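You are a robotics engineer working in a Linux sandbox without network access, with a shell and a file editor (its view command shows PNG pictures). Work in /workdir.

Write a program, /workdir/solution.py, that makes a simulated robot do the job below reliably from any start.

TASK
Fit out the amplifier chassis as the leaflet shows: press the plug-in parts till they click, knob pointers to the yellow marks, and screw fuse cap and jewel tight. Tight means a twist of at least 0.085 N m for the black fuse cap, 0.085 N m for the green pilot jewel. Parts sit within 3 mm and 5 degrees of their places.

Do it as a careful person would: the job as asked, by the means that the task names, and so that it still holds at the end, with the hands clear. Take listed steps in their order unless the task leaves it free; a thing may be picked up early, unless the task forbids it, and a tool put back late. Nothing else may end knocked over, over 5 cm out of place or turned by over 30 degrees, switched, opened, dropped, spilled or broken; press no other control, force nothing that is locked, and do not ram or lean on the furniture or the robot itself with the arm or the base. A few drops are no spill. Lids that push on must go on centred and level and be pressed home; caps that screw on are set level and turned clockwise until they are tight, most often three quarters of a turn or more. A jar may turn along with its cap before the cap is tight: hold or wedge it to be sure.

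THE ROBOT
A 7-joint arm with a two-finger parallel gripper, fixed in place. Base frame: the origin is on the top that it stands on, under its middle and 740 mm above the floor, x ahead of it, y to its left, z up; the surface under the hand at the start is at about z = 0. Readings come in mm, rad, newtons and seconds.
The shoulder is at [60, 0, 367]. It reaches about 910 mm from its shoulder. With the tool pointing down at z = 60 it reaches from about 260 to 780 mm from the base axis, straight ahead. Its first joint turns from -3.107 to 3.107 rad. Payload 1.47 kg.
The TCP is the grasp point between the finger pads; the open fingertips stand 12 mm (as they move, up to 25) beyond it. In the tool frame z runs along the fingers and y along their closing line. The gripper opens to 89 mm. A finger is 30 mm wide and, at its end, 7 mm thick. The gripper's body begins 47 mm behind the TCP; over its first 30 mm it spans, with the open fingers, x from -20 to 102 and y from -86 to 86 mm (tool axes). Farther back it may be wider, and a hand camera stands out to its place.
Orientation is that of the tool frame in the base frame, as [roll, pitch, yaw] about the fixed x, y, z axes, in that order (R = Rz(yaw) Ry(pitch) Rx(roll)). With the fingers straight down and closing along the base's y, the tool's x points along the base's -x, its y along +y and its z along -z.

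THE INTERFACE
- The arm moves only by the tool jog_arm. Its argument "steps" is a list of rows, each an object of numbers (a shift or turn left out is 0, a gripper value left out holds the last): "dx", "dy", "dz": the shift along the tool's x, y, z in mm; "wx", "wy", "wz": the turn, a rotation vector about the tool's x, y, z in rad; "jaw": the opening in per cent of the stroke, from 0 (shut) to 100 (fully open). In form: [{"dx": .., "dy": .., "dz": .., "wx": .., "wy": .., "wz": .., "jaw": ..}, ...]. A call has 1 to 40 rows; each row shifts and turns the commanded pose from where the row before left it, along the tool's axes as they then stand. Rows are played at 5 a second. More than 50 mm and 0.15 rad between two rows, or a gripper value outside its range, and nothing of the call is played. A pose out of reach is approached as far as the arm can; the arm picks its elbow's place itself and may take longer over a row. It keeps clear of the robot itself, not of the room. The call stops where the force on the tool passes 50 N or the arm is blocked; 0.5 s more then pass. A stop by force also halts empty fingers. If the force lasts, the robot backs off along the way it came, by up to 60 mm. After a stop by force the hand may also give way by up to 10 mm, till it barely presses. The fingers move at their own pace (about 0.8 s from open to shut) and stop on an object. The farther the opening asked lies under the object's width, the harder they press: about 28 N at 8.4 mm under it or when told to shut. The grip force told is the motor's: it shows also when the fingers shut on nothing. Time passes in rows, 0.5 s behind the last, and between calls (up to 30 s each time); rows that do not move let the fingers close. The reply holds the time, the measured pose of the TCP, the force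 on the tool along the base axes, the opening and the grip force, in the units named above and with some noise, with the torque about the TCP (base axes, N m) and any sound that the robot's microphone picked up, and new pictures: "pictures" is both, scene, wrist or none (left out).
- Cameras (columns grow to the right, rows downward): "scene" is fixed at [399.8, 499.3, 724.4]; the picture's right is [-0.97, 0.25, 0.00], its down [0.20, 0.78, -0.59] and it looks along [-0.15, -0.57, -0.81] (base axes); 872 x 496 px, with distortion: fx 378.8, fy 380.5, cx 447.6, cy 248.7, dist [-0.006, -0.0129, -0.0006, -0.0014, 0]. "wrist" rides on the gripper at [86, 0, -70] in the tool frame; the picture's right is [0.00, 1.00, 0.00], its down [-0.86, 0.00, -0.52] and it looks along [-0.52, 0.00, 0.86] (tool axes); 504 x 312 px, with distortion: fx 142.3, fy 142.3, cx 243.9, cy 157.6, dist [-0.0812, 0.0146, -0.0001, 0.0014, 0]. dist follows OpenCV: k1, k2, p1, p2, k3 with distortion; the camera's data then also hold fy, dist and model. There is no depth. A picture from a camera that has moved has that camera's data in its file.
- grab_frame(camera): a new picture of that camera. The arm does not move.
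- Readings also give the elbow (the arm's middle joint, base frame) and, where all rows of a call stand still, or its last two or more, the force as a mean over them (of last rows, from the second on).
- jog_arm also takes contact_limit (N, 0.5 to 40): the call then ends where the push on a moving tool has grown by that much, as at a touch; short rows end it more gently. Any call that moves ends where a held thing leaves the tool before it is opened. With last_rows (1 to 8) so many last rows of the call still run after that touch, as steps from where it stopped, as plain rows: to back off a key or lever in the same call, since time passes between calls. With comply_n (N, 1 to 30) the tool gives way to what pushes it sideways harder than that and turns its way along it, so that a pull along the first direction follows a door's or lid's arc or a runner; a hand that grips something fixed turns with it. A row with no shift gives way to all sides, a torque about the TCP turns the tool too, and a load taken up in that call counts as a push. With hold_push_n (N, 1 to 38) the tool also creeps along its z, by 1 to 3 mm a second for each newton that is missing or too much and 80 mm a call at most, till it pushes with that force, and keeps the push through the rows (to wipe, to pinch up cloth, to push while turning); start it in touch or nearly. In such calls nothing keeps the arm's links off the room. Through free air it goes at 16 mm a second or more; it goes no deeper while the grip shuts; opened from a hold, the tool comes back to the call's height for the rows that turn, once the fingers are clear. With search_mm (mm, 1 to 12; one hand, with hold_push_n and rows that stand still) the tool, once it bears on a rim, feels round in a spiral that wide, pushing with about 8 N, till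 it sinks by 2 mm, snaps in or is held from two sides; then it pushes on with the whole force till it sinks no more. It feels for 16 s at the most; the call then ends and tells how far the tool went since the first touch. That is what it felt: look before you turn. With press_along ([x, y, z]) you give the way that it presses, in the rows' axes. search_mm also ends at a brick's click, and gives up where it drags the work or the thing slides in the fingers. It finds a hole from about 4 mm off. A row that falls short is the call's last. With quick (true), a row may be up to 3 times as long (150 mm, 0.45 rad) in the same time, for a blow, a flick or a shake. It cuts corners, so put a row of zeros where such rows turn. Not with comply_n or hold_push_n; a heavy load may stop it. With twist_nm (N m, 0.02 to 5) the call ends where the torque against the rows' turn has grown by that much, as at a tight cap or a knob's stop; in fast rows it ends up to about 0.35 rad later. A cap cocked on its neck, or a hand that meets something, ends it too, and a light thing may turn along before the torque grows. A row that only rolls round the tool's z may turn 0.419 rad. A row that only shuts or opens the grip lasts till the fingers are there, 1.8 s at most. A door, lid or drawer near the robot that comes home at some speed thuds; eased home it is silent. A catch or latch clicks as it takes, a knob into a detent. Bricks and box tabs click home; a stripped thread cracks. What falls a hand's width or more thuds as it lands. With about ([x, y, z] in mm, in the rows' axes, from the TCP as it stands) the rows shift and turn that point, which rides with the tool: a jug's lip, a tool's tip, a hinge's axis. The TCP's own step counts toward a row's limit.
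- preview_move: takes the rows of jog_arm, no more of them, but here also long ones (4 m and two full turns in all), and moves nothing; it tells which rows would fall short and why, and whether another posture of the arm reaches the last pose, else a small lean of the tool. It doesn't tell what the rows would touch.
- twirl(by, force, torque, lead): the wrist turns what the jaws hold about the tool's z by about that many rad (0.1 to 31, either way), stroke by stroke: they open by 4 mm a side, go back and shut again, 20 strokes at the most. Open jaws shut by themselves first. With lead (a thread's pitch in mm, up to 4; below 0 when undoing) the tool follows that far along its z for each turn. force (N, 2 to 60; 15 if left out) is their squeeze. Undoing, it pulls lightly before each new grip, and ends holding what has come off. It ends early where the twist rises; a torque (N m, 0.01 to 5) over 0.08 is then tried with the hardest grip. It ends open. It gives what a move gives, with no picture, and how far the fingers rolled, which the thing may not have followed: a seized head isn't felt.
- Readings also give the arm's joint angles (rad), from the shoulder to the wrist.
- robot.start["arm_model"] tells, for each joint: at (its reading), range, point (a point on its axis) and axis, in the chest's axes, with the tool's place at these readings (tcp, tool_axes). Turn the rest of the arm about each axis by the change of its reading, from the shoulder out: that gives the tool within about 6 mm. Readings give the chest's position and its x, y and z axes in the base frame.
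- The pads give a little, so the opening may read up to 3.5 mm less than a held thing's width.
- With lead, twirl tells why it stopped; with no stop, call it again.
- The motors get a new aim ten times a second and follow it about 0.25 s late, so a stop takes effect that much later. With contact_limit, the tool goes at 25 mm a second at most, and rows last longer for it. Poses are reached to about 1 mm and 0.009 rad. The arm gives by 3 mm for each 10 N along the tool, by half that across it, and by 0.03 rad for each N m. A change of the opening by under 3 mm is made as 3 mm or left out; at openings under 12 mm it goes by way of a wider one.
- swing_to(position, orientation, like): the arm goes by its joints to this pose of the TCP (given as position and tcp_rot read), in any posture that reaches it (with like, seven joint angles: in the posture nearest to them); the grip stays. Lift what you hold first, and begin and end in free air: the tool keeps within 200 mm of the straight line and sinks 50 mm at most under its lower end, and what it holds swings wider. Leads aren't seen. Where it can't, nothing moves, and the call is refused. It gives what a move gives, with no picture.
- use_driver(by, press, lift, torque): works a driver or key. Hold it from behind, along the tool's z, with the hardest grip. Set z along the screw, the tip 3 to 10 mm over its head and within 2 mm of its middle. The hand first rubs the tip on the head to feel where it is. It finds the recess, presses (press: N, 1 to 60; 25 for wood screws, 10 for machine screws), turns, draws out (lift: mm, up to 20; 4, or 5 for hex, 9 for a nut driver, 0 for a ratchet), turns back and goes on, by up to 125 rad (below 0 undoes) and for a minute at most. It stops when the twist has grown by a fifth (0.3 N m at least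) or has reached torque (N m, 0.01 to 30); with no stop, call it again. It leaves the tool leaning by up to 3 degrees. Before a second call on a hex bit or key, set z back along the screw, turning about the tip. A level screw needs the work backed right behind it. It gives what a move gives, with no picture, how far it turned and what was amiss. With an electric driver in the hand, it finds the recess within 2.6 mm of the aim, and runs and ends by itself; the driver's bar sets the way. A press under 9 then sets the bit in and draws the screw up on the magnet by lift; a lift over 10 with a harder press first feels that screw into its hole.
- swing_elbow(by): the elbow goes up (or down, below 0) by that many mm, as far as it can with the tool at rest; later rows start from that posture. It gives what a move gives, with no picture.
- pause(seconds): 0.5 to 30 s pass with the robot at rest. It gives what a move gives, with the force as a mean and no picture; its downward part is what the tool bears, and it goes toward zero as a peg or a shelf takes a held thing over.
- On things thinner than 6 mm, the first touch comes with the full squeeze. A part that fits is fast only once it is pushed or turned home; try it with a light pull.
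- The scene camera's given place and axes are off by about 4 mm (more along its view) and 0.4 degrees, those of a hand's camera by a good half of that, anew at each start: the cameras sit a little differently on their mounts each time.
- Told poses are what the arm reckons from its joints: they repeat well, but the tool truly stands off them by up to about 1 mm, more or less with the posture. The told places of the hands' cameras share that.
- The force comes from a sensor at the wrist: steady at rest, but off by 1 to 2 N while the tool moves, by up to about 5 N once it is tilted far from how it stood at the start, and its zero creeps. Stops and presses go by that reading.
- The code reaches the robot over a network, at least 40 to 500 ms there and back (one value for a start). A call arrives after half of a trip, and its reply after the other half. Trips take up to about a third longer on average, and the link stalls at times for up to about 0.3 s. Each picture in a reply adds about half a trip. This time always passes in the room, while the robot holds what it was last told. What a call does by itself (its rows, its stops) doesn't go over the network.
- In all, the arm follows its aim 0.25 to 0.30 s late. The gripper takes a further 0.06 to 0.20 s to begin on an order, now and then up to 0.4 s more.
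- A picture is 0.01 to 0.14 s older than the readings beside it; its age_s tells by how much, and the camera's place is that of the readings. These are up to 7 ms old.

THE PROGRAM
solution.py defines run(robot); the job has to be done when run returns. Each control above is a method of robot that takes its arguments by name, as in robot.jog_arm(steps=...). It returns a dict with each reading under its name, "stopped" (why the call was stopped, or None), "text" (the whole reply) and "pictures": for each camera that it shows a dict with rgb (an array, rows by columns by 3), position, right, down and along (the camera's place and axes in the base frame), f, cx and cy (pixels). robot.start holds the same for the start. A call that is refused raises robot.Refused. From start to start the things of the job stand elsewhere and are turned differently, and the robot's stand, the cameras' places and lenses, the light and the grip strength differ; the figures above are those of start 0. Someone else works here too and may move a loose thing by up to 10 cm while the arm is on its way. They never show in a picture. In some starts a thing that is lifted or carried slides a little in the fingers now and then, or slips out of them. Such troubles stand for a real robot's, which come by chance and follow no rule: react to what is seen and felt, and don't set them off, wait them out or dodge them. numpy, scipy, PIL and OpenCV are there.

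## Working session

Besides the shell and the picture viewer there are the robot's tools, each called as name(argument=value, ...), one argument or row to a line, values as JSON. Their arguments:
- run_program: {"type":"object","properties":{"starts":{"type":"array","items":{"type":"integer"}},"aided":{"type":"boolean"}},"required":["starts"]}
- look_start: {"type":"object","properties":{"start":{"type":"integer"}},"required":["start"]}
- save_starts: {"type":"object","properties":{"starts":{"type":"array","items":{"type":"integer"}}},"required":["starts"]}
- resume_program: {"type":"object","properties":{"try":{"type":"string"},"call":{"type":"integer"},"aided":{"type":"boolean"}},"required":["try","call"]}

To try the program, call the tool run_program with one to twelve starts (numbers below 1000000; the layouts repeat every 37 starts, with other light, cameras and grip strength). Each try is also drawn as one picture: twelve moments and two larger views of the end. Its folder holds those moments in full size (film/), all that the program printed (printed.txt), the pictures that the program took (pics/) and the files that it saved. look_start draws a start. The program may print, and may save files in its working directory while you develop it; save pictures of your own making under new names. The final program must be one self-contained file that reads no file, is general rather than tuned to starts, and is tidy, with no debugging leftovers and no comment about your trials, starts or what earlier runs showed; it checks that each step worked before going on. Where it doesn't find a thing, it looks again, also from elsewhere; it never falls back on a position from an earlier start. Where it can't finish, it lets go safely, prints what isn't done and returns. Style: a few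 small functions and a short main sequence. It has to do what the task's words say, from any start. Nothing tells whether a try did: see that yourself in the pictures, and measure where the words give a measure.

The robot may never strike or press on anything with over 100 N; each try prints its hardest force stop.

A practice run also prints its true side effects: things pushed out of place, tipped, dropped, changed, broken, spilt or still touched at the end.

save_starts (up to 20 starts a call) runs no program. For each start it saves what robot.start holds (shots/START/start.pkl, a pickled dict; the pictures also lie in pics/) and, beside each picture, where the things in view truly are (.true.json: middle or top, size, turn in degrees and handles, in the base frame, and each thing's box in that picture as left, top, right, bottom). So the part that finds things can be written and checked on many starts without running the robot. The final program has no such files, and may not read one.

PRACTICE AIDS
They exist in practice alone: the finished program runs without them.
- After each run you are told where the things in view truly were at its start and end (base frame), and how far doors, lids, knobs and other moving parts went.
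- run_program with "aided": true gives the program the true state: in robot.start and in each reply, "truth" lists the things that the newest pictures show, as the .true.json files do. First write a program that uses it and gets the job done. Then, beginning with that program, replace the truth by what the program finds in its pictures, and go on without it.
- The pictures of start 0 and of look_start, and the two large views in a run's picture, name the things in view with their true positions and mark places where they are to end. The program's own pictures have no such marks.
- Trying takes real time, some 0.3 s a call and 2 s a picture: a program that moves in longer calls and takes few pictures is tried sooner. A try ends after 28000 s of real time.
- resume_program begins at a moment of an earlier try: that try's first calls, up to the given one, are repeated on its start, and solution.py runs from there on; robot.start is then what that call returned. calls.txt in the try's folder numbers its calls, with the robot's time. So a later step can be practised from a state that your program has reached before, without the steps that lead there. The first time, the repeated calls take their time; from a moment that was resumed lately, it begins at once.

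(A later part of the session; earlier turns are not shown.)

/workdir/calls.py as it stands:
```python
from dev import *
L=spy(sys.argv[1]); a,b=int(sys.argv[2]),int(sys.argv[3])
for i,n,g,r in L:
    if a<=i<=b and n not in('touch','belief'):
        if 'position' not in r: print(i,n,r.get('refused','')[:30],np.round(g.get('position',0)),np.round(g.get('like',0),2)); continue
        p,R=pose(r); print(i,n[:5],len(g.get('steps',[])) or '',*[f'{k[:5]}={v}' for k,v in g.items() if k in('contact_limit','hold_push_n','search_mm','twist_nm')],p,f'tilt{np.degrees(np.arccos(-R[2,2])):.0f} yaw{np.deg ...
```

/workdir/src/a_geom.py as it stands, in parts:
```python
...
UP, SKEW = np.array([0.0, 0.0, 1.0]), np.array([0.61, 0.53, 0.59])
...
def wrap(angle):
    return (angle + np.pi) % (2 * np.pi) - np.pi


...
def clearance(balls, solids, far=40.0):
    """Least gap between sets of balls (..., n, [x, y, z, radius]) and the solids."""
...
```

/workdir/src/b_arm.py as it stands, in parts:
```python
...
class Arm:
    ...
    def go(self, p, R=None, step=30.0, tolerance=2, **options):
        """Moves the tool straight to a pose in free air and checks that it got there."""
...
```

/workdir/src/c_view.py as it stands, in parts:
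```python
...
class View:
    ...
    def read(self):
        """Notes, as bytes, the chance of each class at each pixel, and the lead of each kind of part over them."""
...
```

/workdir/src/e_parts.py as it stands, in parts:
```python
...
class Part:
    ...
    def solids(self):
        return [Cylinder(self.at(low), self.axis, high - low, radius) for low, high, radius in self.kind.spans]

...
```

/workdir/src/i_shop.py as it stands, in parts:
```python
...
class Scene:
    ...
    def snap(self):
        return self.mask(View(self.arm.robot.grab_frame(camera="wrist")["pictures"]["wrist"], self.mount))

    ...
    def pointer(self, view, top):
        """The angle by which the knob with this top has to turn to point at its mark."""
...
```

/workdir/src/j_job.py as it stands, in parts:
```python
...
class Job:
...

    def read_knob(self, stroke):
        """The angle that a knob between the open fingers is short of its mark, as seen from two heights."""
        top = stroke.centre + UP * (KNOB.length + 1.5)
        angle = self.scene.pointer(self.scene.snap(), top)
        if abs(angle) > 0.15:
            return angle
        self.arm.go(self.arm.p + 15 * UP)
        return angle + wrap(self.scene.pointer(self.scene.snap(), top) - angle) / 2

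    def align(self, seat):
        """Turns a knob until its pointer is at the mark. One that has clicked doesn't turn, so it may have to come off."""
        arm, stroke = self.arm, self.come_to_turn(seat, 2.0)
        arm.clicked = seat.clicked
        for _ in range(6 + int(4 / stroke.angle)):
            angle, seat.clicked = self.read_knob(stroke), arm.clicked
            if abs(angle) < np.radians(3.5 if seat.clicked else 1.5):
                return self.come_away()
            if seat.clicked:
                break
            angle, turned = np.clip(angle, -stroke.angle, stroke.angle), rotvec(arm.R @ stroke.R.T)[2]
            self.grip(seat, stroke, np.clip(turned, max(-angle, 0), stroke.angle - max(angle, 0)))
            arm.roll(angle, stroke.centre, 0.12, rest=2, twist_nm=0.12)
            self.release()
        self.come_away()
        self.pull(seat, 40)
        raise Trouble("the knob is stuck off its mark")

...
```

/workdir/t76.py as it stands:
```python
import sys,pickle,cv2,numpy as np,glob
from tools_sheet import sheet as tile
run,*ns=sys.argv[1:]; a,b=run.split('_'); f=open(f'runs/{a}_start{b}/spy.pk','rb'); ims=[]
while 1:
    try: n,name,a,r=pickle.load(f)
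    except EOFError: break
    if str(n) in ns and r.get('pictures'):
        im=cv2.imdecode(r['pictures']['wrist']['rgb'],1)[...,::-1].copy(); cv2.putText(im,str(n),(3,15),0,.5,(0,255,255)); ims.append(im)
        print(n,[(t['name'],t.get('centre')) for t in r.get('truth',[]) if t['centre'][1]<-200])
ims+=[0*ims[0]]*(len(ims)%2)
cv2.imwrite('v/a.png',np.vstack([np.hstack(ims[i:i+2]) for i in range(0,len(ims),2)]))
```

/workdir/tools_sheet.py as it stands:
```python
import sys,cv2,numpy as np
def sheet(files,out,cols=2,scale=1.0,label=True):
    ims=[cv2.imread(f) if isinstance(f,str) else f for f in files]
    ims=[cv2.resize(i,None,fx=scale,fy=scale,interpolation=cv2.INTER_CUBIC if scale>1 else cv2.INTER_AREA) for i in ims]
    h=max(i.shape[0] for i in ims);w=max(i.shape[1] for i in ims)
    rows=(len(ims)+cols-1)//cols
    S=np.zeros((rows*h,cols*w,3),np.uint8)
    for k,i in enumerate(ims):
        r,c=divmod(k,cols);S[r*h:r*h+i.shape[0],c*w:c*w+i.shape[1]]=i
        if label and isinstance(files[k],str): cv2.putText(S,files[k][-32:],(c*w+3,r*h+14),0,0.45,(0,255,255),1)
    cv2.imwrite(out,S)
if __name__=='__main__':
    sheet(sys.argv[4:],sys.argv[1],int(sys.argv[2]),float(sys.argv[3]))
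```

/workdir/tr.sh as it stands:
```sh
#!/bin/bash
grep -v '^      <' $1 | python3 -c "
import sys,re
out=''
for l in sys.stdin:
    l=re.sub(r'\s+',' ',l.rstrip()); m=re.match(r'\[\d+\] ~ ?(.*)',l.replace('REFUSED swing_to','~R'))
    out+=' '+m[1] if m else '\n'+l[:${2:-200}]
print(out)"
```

```bash
cd /workdir && export OMP_NUM_THREADS=1 OPENBLAS_NUM_THREADS=1; ./tr.sh runs/042_start221/trace.txt 170 | tail -3 | sed 's/ R\b//g' | cut -c1-430;  python3 calls.py 042_220 1566 1612 | cut -c1-170; python3 t76.py 042_220 1586 1591 1607 1612 >/dev/null
```

```text
[1285] take <knob [157.6 570.1 9.5] up s0.78 v0.0> (lean -0 w22.5 o40 s0.0 h6 r1.1) [157.6 570.1 31. ] tilt0 insert ptr-69.6 sh1.0 T12.6 search 3 [-0.6 0.7 -1.4] align sh1.1 stroke2.00 tilt0 ptr76.6 F0 ptr0.5 ptr-0.4 press
[1330] ## snap stopped in row 30: the force on the tool changed by as much as was asked; the commanded po [236.6 72.3 98.2] T0.8 0.7/4
[1334] end 54 min, cpu 160 s, rss 271 MB
1566 jog_a 1 [172.9  58.6  88.8] tilt14 yaw30 F [0.5, 0.5, -1.3] op 40.0  
1567 jog_a 8 [173.1  59.1 128.1] tilt14 yaw30 F [0.6, 0.6, -1.5] op 40.0  
1568 jog_a 5 [217.3  81.4 234.9] tilt14 yaw30 F [0.7, 0.5, -1.7] op 40.0  
1569 jog_a 1 [217.3  81.3 234.8] tilt14 yaw30 F [0.7, 0.6, -1.8] op 40.0  
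1570 swing  [267.1 135.5 251.6] tilt30 yaw-165 F [0.4, 0.8, -1.4] op 40.0   [ 1.79 -0.89 -1.27  2.48  2.7  -0.88  0.61] 
1571 swing  [223.   66.3 234.9] tilt22 yaw135 F [0.5, 0.8, -1.4] op 40.0   [ 1.64 -0.79 -1.25  2.58  2.7  -1.02  1.61] 
1572 jog_a 5 [176.1  47.5 127.5] tilt22 yaw135 F [0.4, 1.0, -1.6] op 40.0  
1573 grab_frame  0 0
1574 jog_a 2 [176.4  47.8 126.8] tilt22 yaw135 F [0.3, 1.1, -1.5] op 40.0  
1575 jog_a 11 conta=5 [177.1  47.2 120.9] tilt22 yaw135 F [0.5, 0.9, -1.5] op 40.0  
1576 jog_a 1 [177.   47.2 120.9] tilt22 yaw135 F [0.4, 0.7, -1.5] op 40.0  
1577 jog_a 3 [176.1  47.5 127.3] tilt22 yaw135 F [0.4, 0.6, -1.9] op 40.0  
1578 jog_a 5 [223.6  65.9 235.1] tilt22 yaw135 F [0.5, 1.0, -1.7] op 40.0  
1579 jog_a 1 [223.5  65.9 235. ] tilt22 yaw135 F [0.5, 1.1, -1.8] op 40.0  
1580 swing  [271.3  41.6 212. ] tilt12 yaw165 F [0.3, 0.9, -1.6] op 40.0   [ 1.68 -0.6  -1.36  2.52  2.65 -0.91  0.98] 
1581 swing  [218.2  82.2 234.9] tilt14 yaw30 F [0.4, 0.5, -1.6] op 40.0   [ 2.07 -0.59 -1.26  2.56  2.62 -1.1  -2.41] 
1582 jog_a 5 [173.3  58.2 126.3] tilt14 yaw30 F [0.5, 0.7, -1.5] op 40.0  
1583 grab_frame  0 0
1584 jog_a 2 [173.1  60.  126.4] tilt14 yaw30 F [0.7, 0.6, -1.6] op 40.0  
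1585 jog_a 11 conta=5 [173.4  58.4  84.8] tilt14 yaw30 F [0.4, 0.2, -1.6] op 40.0  
1586 grab_frame  0 0
1587 jog_a 2 [173.2  58.7  83.9] tilt14 yaw30 F [0.4, 0.6, -1.4] op 40.0  
1588 jog_a 1 [173.2  58.7  83.9] tilt14 yaw30 F [0.3, 0.6, -1.2] op 25.2  
1589 jog_a 4 twist=0.12 [172.9  59.5  83.9] tilt14 yaw42 F [0.0, 1.4, -1.3] op 25.2  
1590 jog_a 1 [172.9  59.5  83.9] tilt14 yaw42 F [0.6, 0.6, -1.4] op 40.0  
1591 grab_frame  0 0
1592 jog_a 1 [172.9  59.5  83.9] tilt14 yaw42 F [0.6, 0.5, -1.6] op 40.0  
1593 jog_a 9 [172.7  59.6 126.2] tilt14 yaw42 F [0.4, 0.5, -1.8] op 40.0  
1594 jog_a 5 [217.3  81.5 234.9] tilt14 yaw42 F [0.4, 0.5, -1.4] op 40.0  
1595 jog_a 1 [217.3  81.6 234.9] tilt14 yaw42 F [0.5, 0.5, -1.7] op 40.0  
1596 swing  [218.3  82.2 234.9] tilt14 yaw30 F [0.7, 0.7, -1.5] op 40.0   [ 2.08 -0.59 -1.26  2.56  2.62 -1.1  -2.41] 
1597 jog_a 5 [173.8  58.3 126.6] tilt14 yaw30 F [0.8, 0.6, -1.6] op 40.0  
1598 grab_frame  0 0
1599 jog_a 2 [173.1  59.  126.4] tilt14 yaw30 F [0.7, 0.6, -1.6] op 40.0  
1600 jog_a 11 conta=5 [172.3  58.8  83.9] tilt14 yaw30 F [0.5, 0.6, -1.3] op 40.0  
1601 grab_frame  0 0
1602 jog_a 2 [174.2  58.6  84. ] tilt14 yaw30 F [0.6, 0.5, -1.4] op 40.0  
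1603 jog_a 1 [173.8  58.9  84.9] tilt14 yaw30 F [-0.1, 1.5, 1.7] op 21.2  
1604 jog_a 4 twist=0.12 [173.6  60.   84.9] tilt14 yaw41 F [-0.5, 2.3, -1.3] op 21.2  
1605 jog_a 1 [172.9  59.6  85.2] tilt14 yaw41 F [0.7, 0.5, -1.8] op 40.5  
1606 grab_frame  0 0
1607 jog_a 2 [173.9  58.6  84.7] tilt14 yaw30 F [0.2, 0.9, -1.8] op 40.5  
1608 jog_a 2 [173.5  58.9  83.8] tilt14 yaw30 F [0.7, 0.9, -1.6] op 40.5  
1609 jog_a 1 [173.7  58.9  84.6] tilt14 yaw30 F [0.4, 1.1, 2.5] op 21.6  
1610 jog_a 4 twist=0.12 [172.8  60.5  84.8] tilt14 yaw41 F [1.0, 0.6, -0.9] op 21.6  
1611 jog_a 1 [172.8  60.5  84.8] tilt14 yaw41 F [0.5, 0.5, -1.5] op 39.6  
1612 grab_frame  0 0
```

View /workdir/v/a.png

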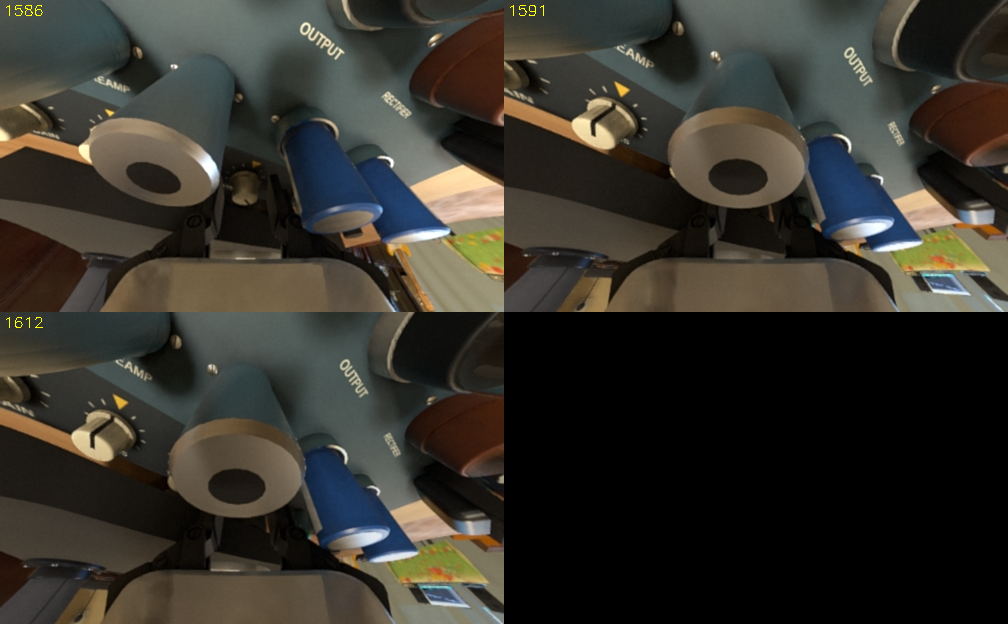

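```bash
cd /workdir && export OMP_NUM_THREADS=1 OPENBLAS_NUM_THREADS=1; python3 - <<'EOF'
s=open('src/j_job.py').read()
old=s[s.index('    def read_knob(self'):s.index('    def align(')]
new='''    def read_knob(self, seat, stroke):
        """The angle that a knob under the open fingers is short of its mark. It is read from as low as the other parts
        let it show, and if it is small, from higher up as well."""
        arm, scene, top = self.arm, self.scene, stroke.centre + UP * (KNOB.length + 1.5)
        others = [solid for part in scene.fitted if part is not seat.part for solid in part.solids()]
        way = np.linspace(0, 1, 20)[:, None]
        for _ in range(5):
            sight = np.c_[top + way * (arm.p + arm.R @ scene.camera_p - top), 11 * (1 - way)]
            if clearance(sight, others) < 0:
                arm.go(arm.p + 15 * UP)
        angle = scene.pointer(scene.snap(), top)
        if abs(angle) > 0.15:
            return angle
        arm.go(arm.p + 15 * UP)
        return angle + wrap(scene.pointer(scene.snap(), top) - angle) / 2

'''
s=s.replace(old,new).replace("self.read_knob(stroke)","self.read_knob(seat, stroke)")
open('src/j_job.py','w').write(s)
EOF
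python3 calls.py 042_210 453 473 | grep grab; python3 t76.py 042_210 456 459 463 466 >/dev/null; sed -n 30,60p dev.py
```

```text
456 grab_frame  0 0
459 grab_frame  0 0
463 grab_frame  0 0
466 grab_frame  0 0
470 grab_frame  0 0
473 grab_frame  0 0
    ch=fit_chassis(V[:5],Place(*c['centre'][:2],np.radians(c['yaw'])),(9,4,2.5))[0]
    return V,ch,T
GOOD=[0,1,2,4,5,6,7,8,9,10]
ALL=[OUTPUT_VALVE]*2+[RECTIFIER_VALVE]+[CAPACITOR]*2+[PREAMP_VALVE]*3+[CAN]*3+[LINK_PLUG,CARTRIDGE,FUSE_CAP,BULB,JEWEL]+[KNOB]*4
def tkind(t):
    for k in ALL[::-1]:
        if t['name'].endswith(k.name): return k
def draw(v,parts,scale=1):
    im=cv2.resize(v.rgb[...,::-1],None,fx=scale,fy=scale,interpolation=cv2.INTER_CUBIC)
    for p in parts:
        if norm(p.middle-v.p)>450: continue
        px=(v.project(p.hull())+.5)*scale-.5; cv2.polylines(im,[cv2.convexHull(np.int32(px*16))],True,(0,255,0),1,cv2.LINE_AA,4)
        t=np.int32((v.project(p.at(p.kind.length))+.5)*scale); cv2.circle(im,tuple(t.tolist()),2,(255,0,255),-1); cv2.putText(im,p.kind.name[:3],(int(t[0])+8,int(t[1])),0,.4,(0,255,255))
    return im
def area_of(ch): return ch.put(grid(np.arange(-620,620,5),np.arange(-280,300,5),[0]))
def labels(s,run='022'):
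    out=[]
    for n,m,a,t in pickle.load(open(f'runs/{run}_start{s}/labels.pkl','rb')):
        out.append(Part([k for k in ALL if k.name==n][0],m,a)); out[-1].true=t
    return out
STARTS=[s for s in range(37,74) if s!=72]
def data(s,read=False):
    d=pickle.load(open(f'/workdir/data/{s}.pkl','rb')); V=[]
    for x in d['views']: v=View.__new__(View); v.__dict__.update(x); V.append(v); read and v.read()
    return V,Place(*d['ch']),d['T']
KIND={k.name:k for k in ALL}
def labs(s):
    d=pickle.load(open(f'/workdir/data/{s}_labels.pkl','rb')); P=[]
    for n,m,a,t in d['parts']: P.append(Part(KIND[n],m,a)); P[-1].true=t
    return P,d
def save_labs(s,P,d):
```

View /workdir/v/a.png

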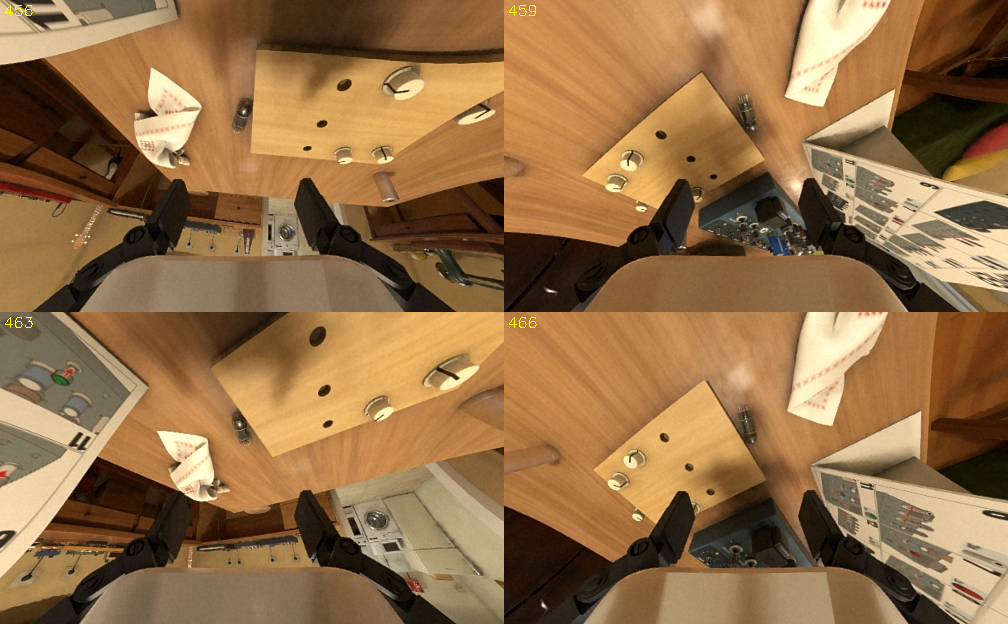

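```bash
cd /workdir && sed -n 60,100p dev.py; cat src/g_sight.py
```

```text
def save_labs(s,P,d):
    d['parts']=[(p.kind.name,p.middle,p.axis,p.true) for p in P]; pickle.dump(d,open(f'/workdir/data/{s}_labels.pkl','wb'))
def tones(rgb): return np.log(rgb + np.float32(8)) @ np.float32([[-0.6, 0.8, 0], [-0.2, -1.4, 1], [0.8, 0.6, 0]])
def spy(run):
    f=open(glob.glob(f'/workdir/runs/{run.replace("_","_start")}/spy.pk')[0],'rb'); L=[]
    try:
        while True: L.append(pickle.load(f))
    except (EOFError,pickle.UnpicklingError): return L
def pose(r): return vec(*r['position']),Rotation.from_euler('xyz',r['tcp_rot']).as_matrix()
def picview(r):
    pic=dict(r['pictures']['wrist']); pic['rgb']=cv2.imdecode(pic['rgb'],1); v=View(pic,r.get('mount',np.zeros(6))); return v

# ---------------------------------------------------------------- finding parts


def axis_of(poses):
    """The axes of poses (x, y, tilt, azimuth)."""
    return heading(poses[..., 3]) * np.sin(poses[..., 2:3]) + UP * np.cos(poses[..., 2:3])


LEAN_GAIN, HOLE_GAIN, VOTE = 0.04, 0.12, 0.1


def thinned(points, scores, apart, most):
    """Indices of the best points that keep apart from each other."""
    kept, left = [], np.argsort(-scores)
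    while len(left) and len(kept) < most:
        kept.append(left[0])
        left = left[norm(points[left] - points[left[0]]) > apart]
    return np.array(kept, int)


class Search:
    """A search for parts in some views. What is known to be there is struck out of them."""

    def __init__(self, views, bench, known=()):
        self.views, self.bench, self.rooms = views, bench, [bench.headroom(view) for view in views]
        self.known, self.struck = known, {kind: [room.copy() for room in self.rooms] for kind in KINDS}
        for part in known:
            self.strike(part)

    def strike(self, part):
        for view, room in zip(self.views, self.struck[part.kind]):
            room[view.outline(part.hull(), 1)] = 0

    def says(self, points):
        """How much each view has a say about each point."""
        around = points[:, None] + vec((9, 9, 9), (-9, -9, 9), (9, -9, 0), (-9, 9, 0))
        weights = np.array([(view.pick(room, around) + around[..., 2] > 255).mean(1)
                            * (200 / np.maximum(norm(points - view.p), 170)) ** 2.5
                            for view, room in zip(self.views, self.rooms)])
        weights *= weights > 0.15 * weights.max(0)
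        return weights / (weights.sum(0) + 0.1)

    def hint(self, kind, points, weights):
        """How far the views agree that this kind is at the points."""
        return sum(weight * (view.pick(view.evidence[kind], points) / 128 - 1) * (view.pick(room, points) > 0)
                   for view, room, weight in zip(self.views, self.struck[kind], weights))

    def support(self, kind, middles, axes, weights, count):
        """The area over which the views agree with parts in these poses (sets, poses, 3), less that over which
        they disagree; and the area that the parts show. Both are in units of the part's size."""
        local, normals = kind.surface(count)
        total, area = np.zeros((2,) + middles.shape[:-1])
        for view, room, weight in zip(self.views, self.struck[kind], weights):
            near = weight > 0
            if near.any():
                R, offsets = np.float32(frame(axes[near], view.p - middles[near])), np.float32(view.p - middles[near])
                points = np.float32(middles[near])[..., None, :] + local @ np.swapaxes(R, -1, -2)
                pixels = view.project(points)
                sight = offsets[..., None, :] @ R - local
                facing = np.maximum(dot(sight, normals), 0) / norm(sight) ** 3 * dot(offsets, offsets).mean(-1)[:, None, None]
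                shown = facing * np.clip(points[..., 2] + sample(room, pixels) - 254, 0, 1)
                values = sample(view.evidence[kind], pixels) / np.float32(128) - 1
                total[near] += weight[near, None] * dot(shown, values)
                area[near] += weight[near, None] * (facing + shown).sum(-1) / 2
        return vec(total, area) / (2 * kind.radius * kind.length)

    def rested(self, kind, poses):
        """Middles and axes of parts in these poses (x, y, tilt, azimuth) that rest on their lowest points."""
        axes, places = axis_of(poses), poses[..., :3] * (1, 1, 0)
        skin = np.float32(kind.skin) @ np.float32(np.swapaxes(frame(axes, np.cross(UP, heading(poses[..., 3]))), -1, -2))
        lowest = skin[..., 2].min(-1, keepdims=True)
        ground = self.bench.level(np.float32(places)[..., None, :] + skin) * (skin[..., 2] < lowest + 1.5)
        return places + UP * (ground.max(-1, keepdims=True) - lowest), axes

    def rate(self, part):
        part.score, area = self.support(part.kind, part.middle[None, None], part.axis[None, None],
                                        self.says(part.middle[None]), 300)[:, 0, 0]
        part.score += HOLE_GAIN * area * (part.at(0)[2] < self.bench.level(part.middle) - 3 and part.axis[2] == 1)
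        part.sureness = part.score / (area + 0.1)
        part.score += VOTE * self.vote(part) * area
        return part

    def vote(self, part):
        """How strongly the looks of a part's ends say that its axis points to its top rather than its foot."""
        steps, total, weights = np.linspace(-0.92, 0.92, 24) * (part.kind.radius + 5), 0, 0.5
        for side in (-1, 1):
            end = part.middle + side * (part.kind.length / 2 - 3) * part.axis
            for view, room in zip(self.views, self.rooms):
                axes = frame(view.p - end, side * part.axis)
                facing, points = axes[:, 2] @ part.axis * side, end + sheet(steps, steps, 0) @ axes.T
                shown = (view.pick(room, points) + points[..., 2] > 255)[6:-6, 6:-6].mean()
                if facing > -0.25 and shown > 0.6 and norm(view.p - end) < 300:
                    patch = cv2.remap(view.rgb, np.float32(view.project(points)), None, cv2.INTER_CUBIC)
                    weight = (0.4 + max(facing, 0)) * min(180 / norm(view.p - end), 1) ** 2
                    total += weight * side * network(patch, **END_NET)[..., KINDS.index(part.kind)].mean()
                    weights += weight
        return total / weights

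    def settle(self, kind, poses):
        """The parts near these poses that suit the views best: resting so, or leaning if that is clearly better."""
        def leaning(rows):
            axes = unit(rows[..., 3:])
            hover = rows[..., 2:3] - kind.drop(axes)[..., None] - (0, BLOCK_TOP, DECK)
            return self.support(kind, rows[..., :3], axes, weights, 120)[0] - 0.015 * np.abs(hover).min(-1)

        weights = self.says(self.rested(kind, poses)[0])
        poses, score = climb(lambda x: self.support(kind, *self.rested(kind, x), weights, 120)[0], poses, vec(4, 4, 0, 0.2), 8, 16)
        resting = np.hstack(self.rested(kind, poses))
        free, gain = climb(leaning, resting, vec(4, 4, 4, 0.25, 0.25, 0.25), 12, 20)
        tilted = np.abs(np.arccos(unit(free[:, 3:])[:, 2]) - poses[:, 2]) > 0.2
        return [self.rate(Part(kind, row[:3], unit(row[3:])))
                for row in np.where((tilted & (gain > score + LEAN_GAIN))[:, None], free, resting)]

    def in_hole(self, kind, centre):
        middle = centre + UP * (kind.length / 2 - kind.sunk)
        weights = self.says(middle[None] + UP * kind.sunk)
        found = climb(lambda x: self.support(kind, x, 0 * x + UP, weights, 300)[0], middle[None], vec(1.2, 1.2, 0), 6, 12)[0][0]
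        return self.rate(Part(kind, found if norm(found - middle) < 4 else middle))

    def candidates(self, kind, spots, most=6):
        """The likeliest parts of a kind at the spots, which lie on the ground."""
        holes = [self.in_hole(kind, centre) for holder, centre, _ in self.bench.holes
                 if holder is kind and norm((spots - centre)[:, :2]).min() < 8
                 and not any(part.kind is kind and norm((part.middle - centre)[:2]) < 8 for part in self.known)]
        weights = self.says(spots + UP * kind.radius)
        hint = np.max([self.hint(kind, spots + UP * z, weights) for z in (kind.radius, kind.length / 2)], 0)
        best = thinned(spots[hint > -0.3], hint[hint > -0.3], kind.radius / 2, 12 * most)
        if not len(best):
            return holes
        spots, weights = spots[hint > -0.3][best], weights[:, hint > -0.3][:, best]
        ways = vec((0, 0), (np.pi, 0), *((kind.tilt, azimuth) for azimuth in np.arange(16) * np.pi / 8))
        poses = np.dstack(np.broadcast_arrays(*spots[:, :2].T[..., None], *ways.T))
        score, poses = self.support(kind, *self.rested(kind, poses), weights, 40)[0].ravel(), poses.reshape(-1, 4)
        poses = poses[thinned(np.c_[poses[:, :2], kind.length / 3 * axis_of(poses)], score, kind.length / 3, most)]
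        flipped = np.c_[poses[:, :2], np.where(poses[:, 2] == kind.tilt, kind.tilt, np.pi - poses[:, 2]), poses[:, 3] + np.pi]
        filled = [solid for part in self.known for solid in part.solids()]
        return holes + [part for part in self.settle(kind, np.r_[poses, flipped])
                        if clearance(np.r_[part.middle, 0][None], filled) > 0
                        and not any(part.axis[2] > 0.9 and norm((part.middle - hole.middle)[:2]) < 6 for hole in holes)]

    def find(self, kind, count, area):
        """Up to count parts of a kind over the level points of area, best first."""
        spots, found = area + UP * self.bench.level(area)[:, None], []
        for _ in range(count):
            taken = [solid for part in found for solid in part.solids()]
            options = [part for part in self.candidates(kind, spots) if clearance(np.r_[part.middle, 0][None], taken) > 2]
            if options:
                found.append(max(options, key=lambda part: part.score))
                self.strike(found[-1])
        return found
```

```bash
cd /workdir && ls && wc -l src/*.py && cat mk.sh
```

```text
__pycache__
aim.py
base0.py
calls.py
cam0.py
cfg.py
cfg_collect.py
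cfg_flip.py
cfg_full.py
cfg_link.py
cfg_pin.py
chk.py
data
dev.py
e1.py
e2.py
e3.py
e4.py
ed.py
endnet.py
ends.py
ev0.py
ev1.py
ev2.py
ev3.py
exp1.py
exp10.py
exp11.py
exp12.py
exp2.py
exp3.py
exp4.py
exp5.py
exp6.py
exp7.py
exp8.py
exp9.py
explib.py
fix1.py
fix2.py
kin0.py
kin1.py
label.py
learn.py
lib0.py
m1.py
m2.py
m3.py
m4.py
m5.py
m6.py
mem.py
mk.sh
mock.py
moved.py
net.py
net2.py
old
pack.py
paint.py
paint2.py
pics
pl1.py
pl2.py
pl3.py
pl4.py
pl5.py
pl6.py
pl7.py
prep.py
refine.py
relabel.py
runs
sheets.py
shots
shots.py
solution.py
spy.py
src
start0
t1.py
t10.py
t11.py
t12.py
t13.py
t14.py
t15.py
t16.py
t17.py
t18.py
t19.py
t2.py
t20.py
t3.py
t4.py
t40.py
t41.py
t42.py
t43.py
t44.py
t45.py
t46.py
t47.py
t48.py
t49.py
t5.py
t50.py
t51.py
t52.py
t53.py
t54.py
t55.py
t56.py
t57.py
t58.py
t59.py
t6.py
t60.py
t61.py
t62.py
t63.py
t64.py
t65.py
t66.py
t67.py
t68.py
t68b.txt
t68c.txt
t69.py
t69a.txt
t69b.txt
t7.py
t70.py
t71.py
t72.py
t73.py
t74.py
t75.py
t76.py
t8.py
t9.py
tl.py
tools_dump.py
tools_sheet.py
tr.sh
track.py
v
   156 src/a_geom.py
   293 src/b_arm.py
   112 src/c_view.py
    83 src/d_chassis.py
    78 src/e_parts.py
   103 src/f_bench.py
   151 src/g_sight.py
   223 src/h_plan.py
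   168 src/i_shop.py
   423 src/j_job.py
   335 src/z_weights.py
  2125 total
#!/bin/bash
cd /workdir; cat src/[a-z]_*.py "$@" > solution.py; python3 -m py_compile solution.py
```

```bash
cd /workdir && cat src/j_job.py
```

```text
# ---------------------------------------------------------------- the work

TIGHT, ATTEMPTS = 0.085, 10
SILENT = CAPACITOR, CARTRIDGE


class Seat:
    """Where a part belongs, and how far its fitting has come."""

    def __init__(self, kind, socket, home, entered, push):
        self.kind, self.socket, self.home, self.play, self.push = kind, socket, home, entered - home, push
        self.pinned, self.part, self.clicked = push > 20, None, False


class Job:
    def __init__(self, robot):
        self.arm = Arm(robot)
        self.scene = Scene(self.arm)
        self.seats = [Seat(kind, socket, *heights) for kind, sockets, *heights in LEAFLET for socket in sockets]
        self.failures, self.taken, self.way_out, self.sight, self.suspect = 0, None, None, None, None

    def whim(self):
        """A chance amount that makes the plans differ after failures."""
        return CHANCE.uniform(0, 0.7 * self.failures)

    def survey(self):
        self.arm.bumped = False
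        self.scene.survey([seat.kind for seat in self.seats if not seat.part])

    def foot(self, seat):
        return self.scene.bench.chassis.at(*seat.socket, seat.home)

    # ---- taking and putting down

    def come_over(self, hold, p, R, q=None, **options):
        """Brings the hand right above a pose."""
        solids = self.scene.solids()
        q = hold.reach(self.arm, p, R, solids)[0] if q is None else q
        if q is None or not self.arm.swing(q, solids + [AIRSPACE]):
            raise Trouble("there is no free way for the arm")
        self.way_out = hold, p, R
        self.arm.go(hold.descent(p)[1], R, **options)
        self.arm.tare()

    def come_away(self):
        """Lifts the hand straight up, and back to where it came from."""
        arm, (hold, p, _) = self.arm, self.way_out
        top, above, _ = hold.descent(p)
        arm.ease()
        if arm.p[2] < above[2] - 3:
            arm.go(vec(*arm.p[:2], above[2]), step=6, tolerance=20)
        arm.go(top, tolerance=np.inf)
        self.way_out = None
        if arm.p[2] < top[2] - 30:
            arm.retreat()

    def touch_down(self, p, R):
        """Lowers the hand gently until it touches. Gives how far over p that was."""
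        self.arm.line(p - 4 * UP, R, step=1.5, contact_limit=2.5)
        return self.arm.p[2] - p[2]

    def take(self, part, hold, p, R):
        arm = self.arm
        arm.jaws(hold.opening)
        self.come_over(hold, p, R)
        self.sight, self.suspect = self.scene.snap(), part
        if not self.scene.shows(self.sight, part):
            raise Trouble(f"the {part.kind.name} has moved")
        arm.line(p + 18 * UP, R, step=5, rest=1, contact_limit=5)
        if not arm.reply["stopped"]:
            arm.line(p, R, step=2, contact_limit=5)
        if arm.p[2] > p[2] + 2.5:
            raise Trouble(f"the fingers met something at the {part.kind.name}")
        arm.jaws(0)
        if not max(hold.width - 9, 2.5) < arm.opening < hold.width + 4:
            raise Trouble(f"the fingers didn't get the {part.kind.name}")
        hold = Hold(**vars(hold) | {"p": hold.p + hold.R @ ((arm.p - p) @ R * (1, 0, 1))})
        self.scene.loose.remove(part)
        self.taken, arm.load, self.suspect = (part, hold, arm.p, R), hold.load(), None
        self.come_away()

    def release(self):
        self.arm.jaws(self.way_out[0].opening)

    def let_go(self):
        self.arm.ease()
        self.taken, self.arm.load = None, NOTHING
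        self.release()

    def put(self, part, hold, p, R, anyhow=False):
        """Puts the held part down, where it will rest as given."""
        self.come_over(hold, p, R, contact_limit=8)
        if self.scene.bench.level(part.middle) > part.at(0)[2] + 4 and part.axis[2] > 0.99:
            self.enter(p, R, 4)
        elif self.touch_down(p, R) > 14 and not anyhow:
            self.scene.stale = True
            raise Trouble("something is in the way on the table")
        self.let_go()
        self.scene.loose.append(part)
        self.come_away()

    def reject(self, why):
        """Stands the held part in the open, where it settles and can be taken afresh."""
        (part, hold, *_), solids = self.taken, self.scene.solids()
        self.come_away()
        for goal, *put in itertools.islice(set_downs(self.arm, hold, self.scene.bench.free_spots(part.middle, solids), solids), 1):
            self.put(goal, hold, *put)
        raise Trouble(f"the {part.kind.name} {why}")

    def move(self, part):
        """Puts a part down in the open, upright if that is safe. Tells whether there was a way."""
        solids = self.scene.solids(part)
        spots = self.scene.bench.free_spots(part.middle, solids)
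        spots = sorted(spots, key=lambda spot: self.whim())
        plan = plan_move(self.arm, part, 0, spots, solids, self.whim)
        if plan[0] > 4:
            detour = plan_move(self.arm, part, part.kind.tilt, spots, solids, self.whim)
            plan = detour if detour[0] + 1 < plan[0] else plan
        if plan[0] == np.inf and part.axis[2] < -0.7:
            plan = plan_move(self.arm, part, np.pi, spots, solids, self.whim)
        if plan[0] == np.inf:
            return None
        _, hold, take, put, goal = plan
        self.take(part, hold, *take)
        self.put(goal, hold, *put)
        return goal

    def fetch(self, seat):
        """Takes a part for the seat from above, standing one up first if need be. One that is found in the socket
        is left there. What lies on the chassis goes first."""
        scene = self.scene
        if not any(part.kind is seat.kind for part in scene.loose):
            self.survey()
        choice = [part for part in scene.loose if part.kind is seat.kind]
        if not choice:
            raise Trouble(f"no {seat.kind.name} is to be seen")
        part = max(choice, key=lambda part: min(part.sureness, 0.3) * 4 + part.axis[2] + 2 * self.whim()
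                   + 20 * (scene.bench.level(part.middle) > 30 and part.sureness > SURE))
        for _ in range(5):
            part = scene.examine(part)
            if norm(part.at(0) - self.foot(seat)) < 6:
                scene.loose.remove(part)
                return self.seated(seat, False)
            if part.axis[2] > 0.97 and (plan := plan_fit(self.arm, part, self.foot(seat), scene.solids(part), self.whim)):
                return self.take(part, plan[0], *plan[1])
            part = self.move(part) or self.make_room(part)
        raise Trouble(f"the {seat.kind.name} can't be taken so that it would fit")

    def make_room(self, part):
        """Moves the nearest neighbour of a part that can't be taken."""
        gaps = [(clearance(other.balls(), part.solids(), 99), other) for other in self.scene.loose if other is not part]
        for gap, other in sorted(gaps, key=lambda pair: pair[0]):
            if gap < 70 and self.move(self.scene.examine(other)):
                return min(self.scene.loose, key=lambda known: norm(known.middle - part.middle) + 99 * (known.kind is not part.kind))
        raise Trouble(f"the hand can't get at the {part.kind.name}")

    # ---- at the sockets

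    def come_to_socket(self, seat, hold, p, R, q=None):
        """Brings the hand above a pose at a socket. Gives by how much a picture from there shifts the socket."""
        self.come_over(hold, p, R, q)
        self.sight = self.scene.snap()
        chassis, marks = fit_chassis([self.sight], self.scene.bench.chassis)
        shift = chassis.at(*seat.socket, seat.home) - self.foot(seat)
        shift *= marks > max(4, 1.5 * norm(shift))
        self.arm.go(hold.descent(p + shift)[1], R)
        return shift

    def held_sideways(self):
        """Whether something keeps the held part from moving to either side, once it is lifted off what it stands on."""
        arm = self.arm
        arm.ease()
        arm.line(arm.p + 2.2 * UP, rest=1)
        start = arm.p
        ends = [arm.line(start + 4 * side * arm.R[:, 1], step=0.6, contact_limit=3.5) for side in (1, -1)]
        if held := all(end["stopped"] for end in ends):
            arm.line(np.mean([end["position"] for end in ends], 0) - 2 * UP, step=1)
        return held

    def slip_in(self, R):
        """Pushes on pins that touch their socket's mouth, giving way to the sides. Tells whether they sank."""
        arm, start = self.arm, self.arm.p
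        for force in 5, 8, 11, 14:
            if not arm.clicked:
                arm.bear(force, arm.p, R)
        return arm.clicked or arm.p[2] < start[2] - 1

    def enter(self, p, R, play, pinned=False):
        """Lowers the held part toward p, feeling for the hole if it stops over that by more than play. Tells whether
        it went in. A part that has slid in the fingers stops higher, but its hole holds it."""
        arm, arm.clicked = self.arm, False
        for tries, offset in enumerate([0 * UP, *2.2 * heading(CHANCE.uniform(0, 7) + vec(0, 2, 1, 3) * np.pi / 2)]):
            if tries:
                if arm.line(vec(*arm.p[:2], max(arm.p[2] + 6, p[2] + 22)), R, step=2, contact_limit=6)["stopped"]:
                    return True
                arm.go(vec(*(p + offset)[:2], arm.p[2]))
            touch = self.touch_down(p + offset, R)
            if pinned and self.slip_in(R):
                return True
            if touch > play:
                arm.jog([{}] * 8, search_mm=3, **arm.pushing(11))
            if arm.clicked or arm.p[2] < p[2] + play and norm((arm.p - p)[:2]) < 5 or self.held_sideways():
                return True
        return False

    def bear_down(self, most, p, R):
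        """Pushes harder and harder over a pose, until there is a click."""
        arm = self.arm
        for _ in range(12):
            if arm.clicked or arm.force[2] > most - 2:
                break
            arm.bear(min(arm.force[2] + 7, most), p, R)

    def turns_for(self, seat):
        """The turns about its axis in which the held part may be set in. A knob is kept off its mark,
        where it might click before it is turned true."""
        part, hold, _, R = self.taken
        if seat.kind is not KNOB:
            return turn(2, ROLLS)
        at_mark = rotvec(R @ hold.R.T)[2] + self.scene.pointer(self.sight, part.at(KNOB.length))
        return turn(2, ROLLS[np.abs(wrap(ROLLS - at_mark)) > 0.55])

    def insert(self, seat):
        """Sets the held part into its socket, pushes it as far as the fingers can, and lets go."""
        arm, hold, axes = self.arm, self.taken[1], self.turns_for(seat)
        ways = placements(arm, hold, self.foot(seat), axes, self.scene.solids())
        if not ways:
            raise Trouble("the hand can't get at the socket")
        p, R = hold.on(self.foot(seat), axes[min(ways[:4], key=lambda i: self.whim())])
        if not self.enter(p + self.come_to_socket(seat, hold, p, R), R, seat.play, seat.pinned):
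            self.reject("doesn't enter its socket")
        self.bear_down(seat.push, arm.p, R)
        if seat.pinned and not arm.clicked and arm.p[2] > p[2] + seat.play:
            self.reject("has jammed on its socket")
        self.let_go()
        self.seated(seat, arm.clicked)
        self.come_away()

    def seated(self, seat, clicked):
        seat.part, seat.clicked = Part(seat.kind, self.foot(seat) + UP * seat.kind.length / 2), clicked
        self.scene.fitted.append(seat.part)

    def unseat(self, seat):
        self.scene.fitted.remove(seat.part)
        seat.part, seat.clicked = None, False

    def missing(self, seat):
        self.unseat(seat)
        self.scene.stale = True
        raise Trouble(f"the {seat.kind.name} is not in its socket")

    def pull(self, seat, force):
        """Pulls at a part in its socket with this force. One that comes out is rejected."""
        arm, part, stroke = self.arm, seat.part, self.come_to_turn(seat, 0.1)
        self.grip(seat, stroke)
        self.scene.stale |= force > 20
        if arm.line(arm.p + UP * (5 + force / 2), step=0.3 + force / 40, contact_limit=force)["stopped"]:
            self.let_go()
            return self.come_away()
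        self.unseat(seat)
        self.taken, arm.load = (part, *self.way_out), self.way_out[0].load()
        self.reject("didn't sit right")

    def feel_top(self, seat):
        """Sets the shut fingertips lightly on a part in its socket. Gives the tool's pose for when it is home."""
        hold, q, p, R, _ = plan_stroke(self.arm, seat.kind, self.foot(seat), 0, self.scene.solids(seat.part), self.whim)
        height = (seat.kind.corners @ vec(1, np.tan(angle_between(R[:, 2], -UP)))).max()
        p = self.foot(seat) + UP * height - fingertip(0) * R[:, 2]
        self.arm.jaws(0)
        self.come_over(hold, p, R, q)
        if self.touch_down(p, R) < -2.5:
            self.missing(seat)
        self.arm.bear(4, p, R)
        return p, R

    def press(self, seat):
        """Presses a part home, no harder than it takes to click, and feels that it is down. If no click is heard,
        a pull tells whether it is fast."""
        arm, arm.clicked = self.arm, False
        p, R = self.feel_top(seat)
        arm.clicked |= seat.clicked and arm.p[2] < p[2] + 2.5
        if arm.p[2] < p[2] + seat.play:
            self.bear_down(15 if seat.kind in SILENT else min(47 + self.failures, 49), p, R)
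        seat.clicked, down = arm.clicked, arm.p[2] < p[2] + (2.5 if arm.clicked else 1.5)
        self.come_away()
        if not (down and (seat.clicked or seat.kind in SILENT)):
            self.pull(seat, 3 if down else 40)

    def come_to_turn(self, seat, angle):
        """Brings the open fingers down round a part in its socket. Gives the stroke by which they can turn it:
        the tool's pose at the beginning, the centre, and as much of the angle as there is room for."""
        hold, q, p, R, angle = plan_stroke(self.arm, seat.kind, self.foot(seat), angle, self.scene.solids(seat.part), self.whim)
        self.arm.jaws(hold.opening)
        shift = self.come_to_socket(seat, hold, p, R, q)
        self.arm.line(p + shift, R, step=4, contact_limit=5)
        if norm(self.arm.p - p - shift) > 3:
            raise Trouble(f"the fingers met something at the {seat.kind.name}")
        return SimpleNamespace(p=p + shift, R=R, centre=self.foot(seat) + shift, angle=angle)

    def grip(self, seat, stroke, turned=0.0):
        """Turns the open fingers so far into a stroke and takes hold of the part in its socket."""
        arm, spin = self.arm, turn(2, turned)
        if abs(back := rotvec(spin @ stroke.R @ arm.R.T)[2]) > 0.1:
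            arm.roll(back, stroke.centre, 0.14)
        arm.go(stroke.centre + spin @ (stroke.p - stroke.centre), spin @ stroke.R)
        arm.tare()
        arm.jaws(0)
        if abs(arm.opening - self.way_out[0].width) > 4:
            self.missing(seat)

    def tighten(self, stroke):
        """Turns the held cap on by small steps. Tells whether it came to resist with more than the twist asked for."""
        twists = [0, 0]
        for step in range(int(min(abs(stroke.angle), 0.8) / 0.02)):
            self.arm.roll(-0.02, stroke.centre, 0.02, rest=2)
            twists.append(self.arm.twist(stroke.centre))
            if np.mean(twists[-3:]) > TIGHT + 0.04:
                return True
            if step > 8 and np.mean(twists[-8:]) < 0.025:
                break
        return False

    def screw(self, seat):
        """Screws a cap on, stroke by stroke, until it is tight, and checks that it is down."""
        arm, stroke, tight, turned = self.arm, self.come_to_turn(seat, -2.0), False, 0
        while not tight and turned < 11 * np.pi:
            self.grip(seat, stroke)
            resists = arm.roll(stroke.angle, stroke.centre, 0.08, twist_nm=0.07, **arm.pushing(4))["stopped"]
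            turned += max(norm(rotvec(arm.R @ stroke.R.T)), 0.3)
            if resists:
                self.release()
                self.grip(seat, stroke)
                tight = self.tighten(stroke)
            self.release()
        self.come_away()
        p, _ = self.feel_top(seat)
        down = arm.p[2] < p[2] + 3
        self.come_away()
        if not (tight and down):
            self.pull(seat, 8)
            raise Trouble(f"the {seat.kind.name} isn't screwed down")

    def read_knob(self, seat, stroke):
        """The angle that a knob under the open fingers is short of its mark. It is read from as low as the other parts
        let it show, and if it is small, from higher up as well."""
        arm, scene, top = self.arm, self.scene, stroke.centre + UP * (KNOB.length + 1.5)
        others = [solid for part in scene.fitted if part is not seat.part for solid in part.solids()]
        way = np.linspace(0, 1, 20)[:, None]
        for _ in range(5):
            sight = np.c_[top + way * (arm.p + arm.R @ scene.camera_p - top), 11 * (1 - way)]
            if clearance(sight, others) < 0:
                arm.go(arm.p + 15 * UP)
        angle = scene.pointer(scene.snap(), top)
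        if abs(angle) > 0.15:
            return angle
        arm.go(arm.p + 15 * UP)
        return angle + wrap(scene.pointer(scene.snap(), top) - angle) / 2

    def align(self, seat):
        """Turns a knob until its pointer is at the mark. One that has clicked doesn't turn, so it may have to come off."""
        arm, stroke = self.arm, self.come_to_turn(seat, 2.0)
        arm.clicked = seat.clicked
        for _ in range(6 + int(4 / stroke.angle)):
            angle, seat.clicked = self.read_knob(seat, stroke), arm.clicked
            if abs(angle) < np.radians(3.5 if seat.clicked else 1.5):
                return self.come_away()
            if seat.clicked:
                break
            angle, turned = np.clip(angle, -stroke.angle, stroke.angle), rotvec(arm.R @ stroke.R.T)[2]
            self.grip(seat, stroke, np.clip(turned, max(-angle, 0), stroke.angle - max(angle, 0)))
            arm.roll(angle, stroke.centre, 0.12, rest=2, twist_nm=0.12)
            self.release()
        self.come_away()
        self.pull(seat, 40)
        raise Trouble("the knob is stuck off its mark")

    # ---- the steps

    def recover(self):
        """After trouble: gets the hand clear and empty, putting a held part back where it was."""
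        arm = self.arm
        arm.ease()
        if self.taken and arm.jog([{}] * 3)["opening"] < 2.5:
            self.taken, arm.load, self.scene.stale = None, NOTHING, True
        if self.way_out:
            if not self.taken and arm.opening > 2.5:
                self.let_go()
            self.come_away()
        if self.taken:
            self.put(*self.taken, anyhow=True)

    def fit(self, seat):
        """One step of the leaflet, tried again after trouble. Tells whether it is done."""
        for self.failures in range(ATTEMPTS):
            try:
                self.recover()
                if self.scene.stale or self.arm.bumped or self.failures % 4 == 3:
                    self.survey()
                if self.suspect in self.scene.loose:
                    part, self.suspect = self.suspect, None
                    self.scene.examine(part)
                if not seat.part:
                    self.fetch(seat)
                if self.taken:
                    self.insert(seat)
                if seat.kind is KNOB:
                    self.align(seat)
                (self.screw if seat.kind in (FUSE_CAP, JEWEL) else self.press)(seat)
                return True
            except Trouble as trouble:
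                print(f"Trouble with the {seat.kind.name}: {trouble}.")
        return False


def run(robot):
    job = Job(robot)
    left = list(itertools.dropwhile(job.fit, job.seats))
    try:
        job.recover()
    except Trouble as trouble:
        print(f"The hand could not be cleared: {trouble}.")
    print("Not done: " + ", ".join(seat.kind.name for seat in left) if left else "The chassis is fitted out.")
```

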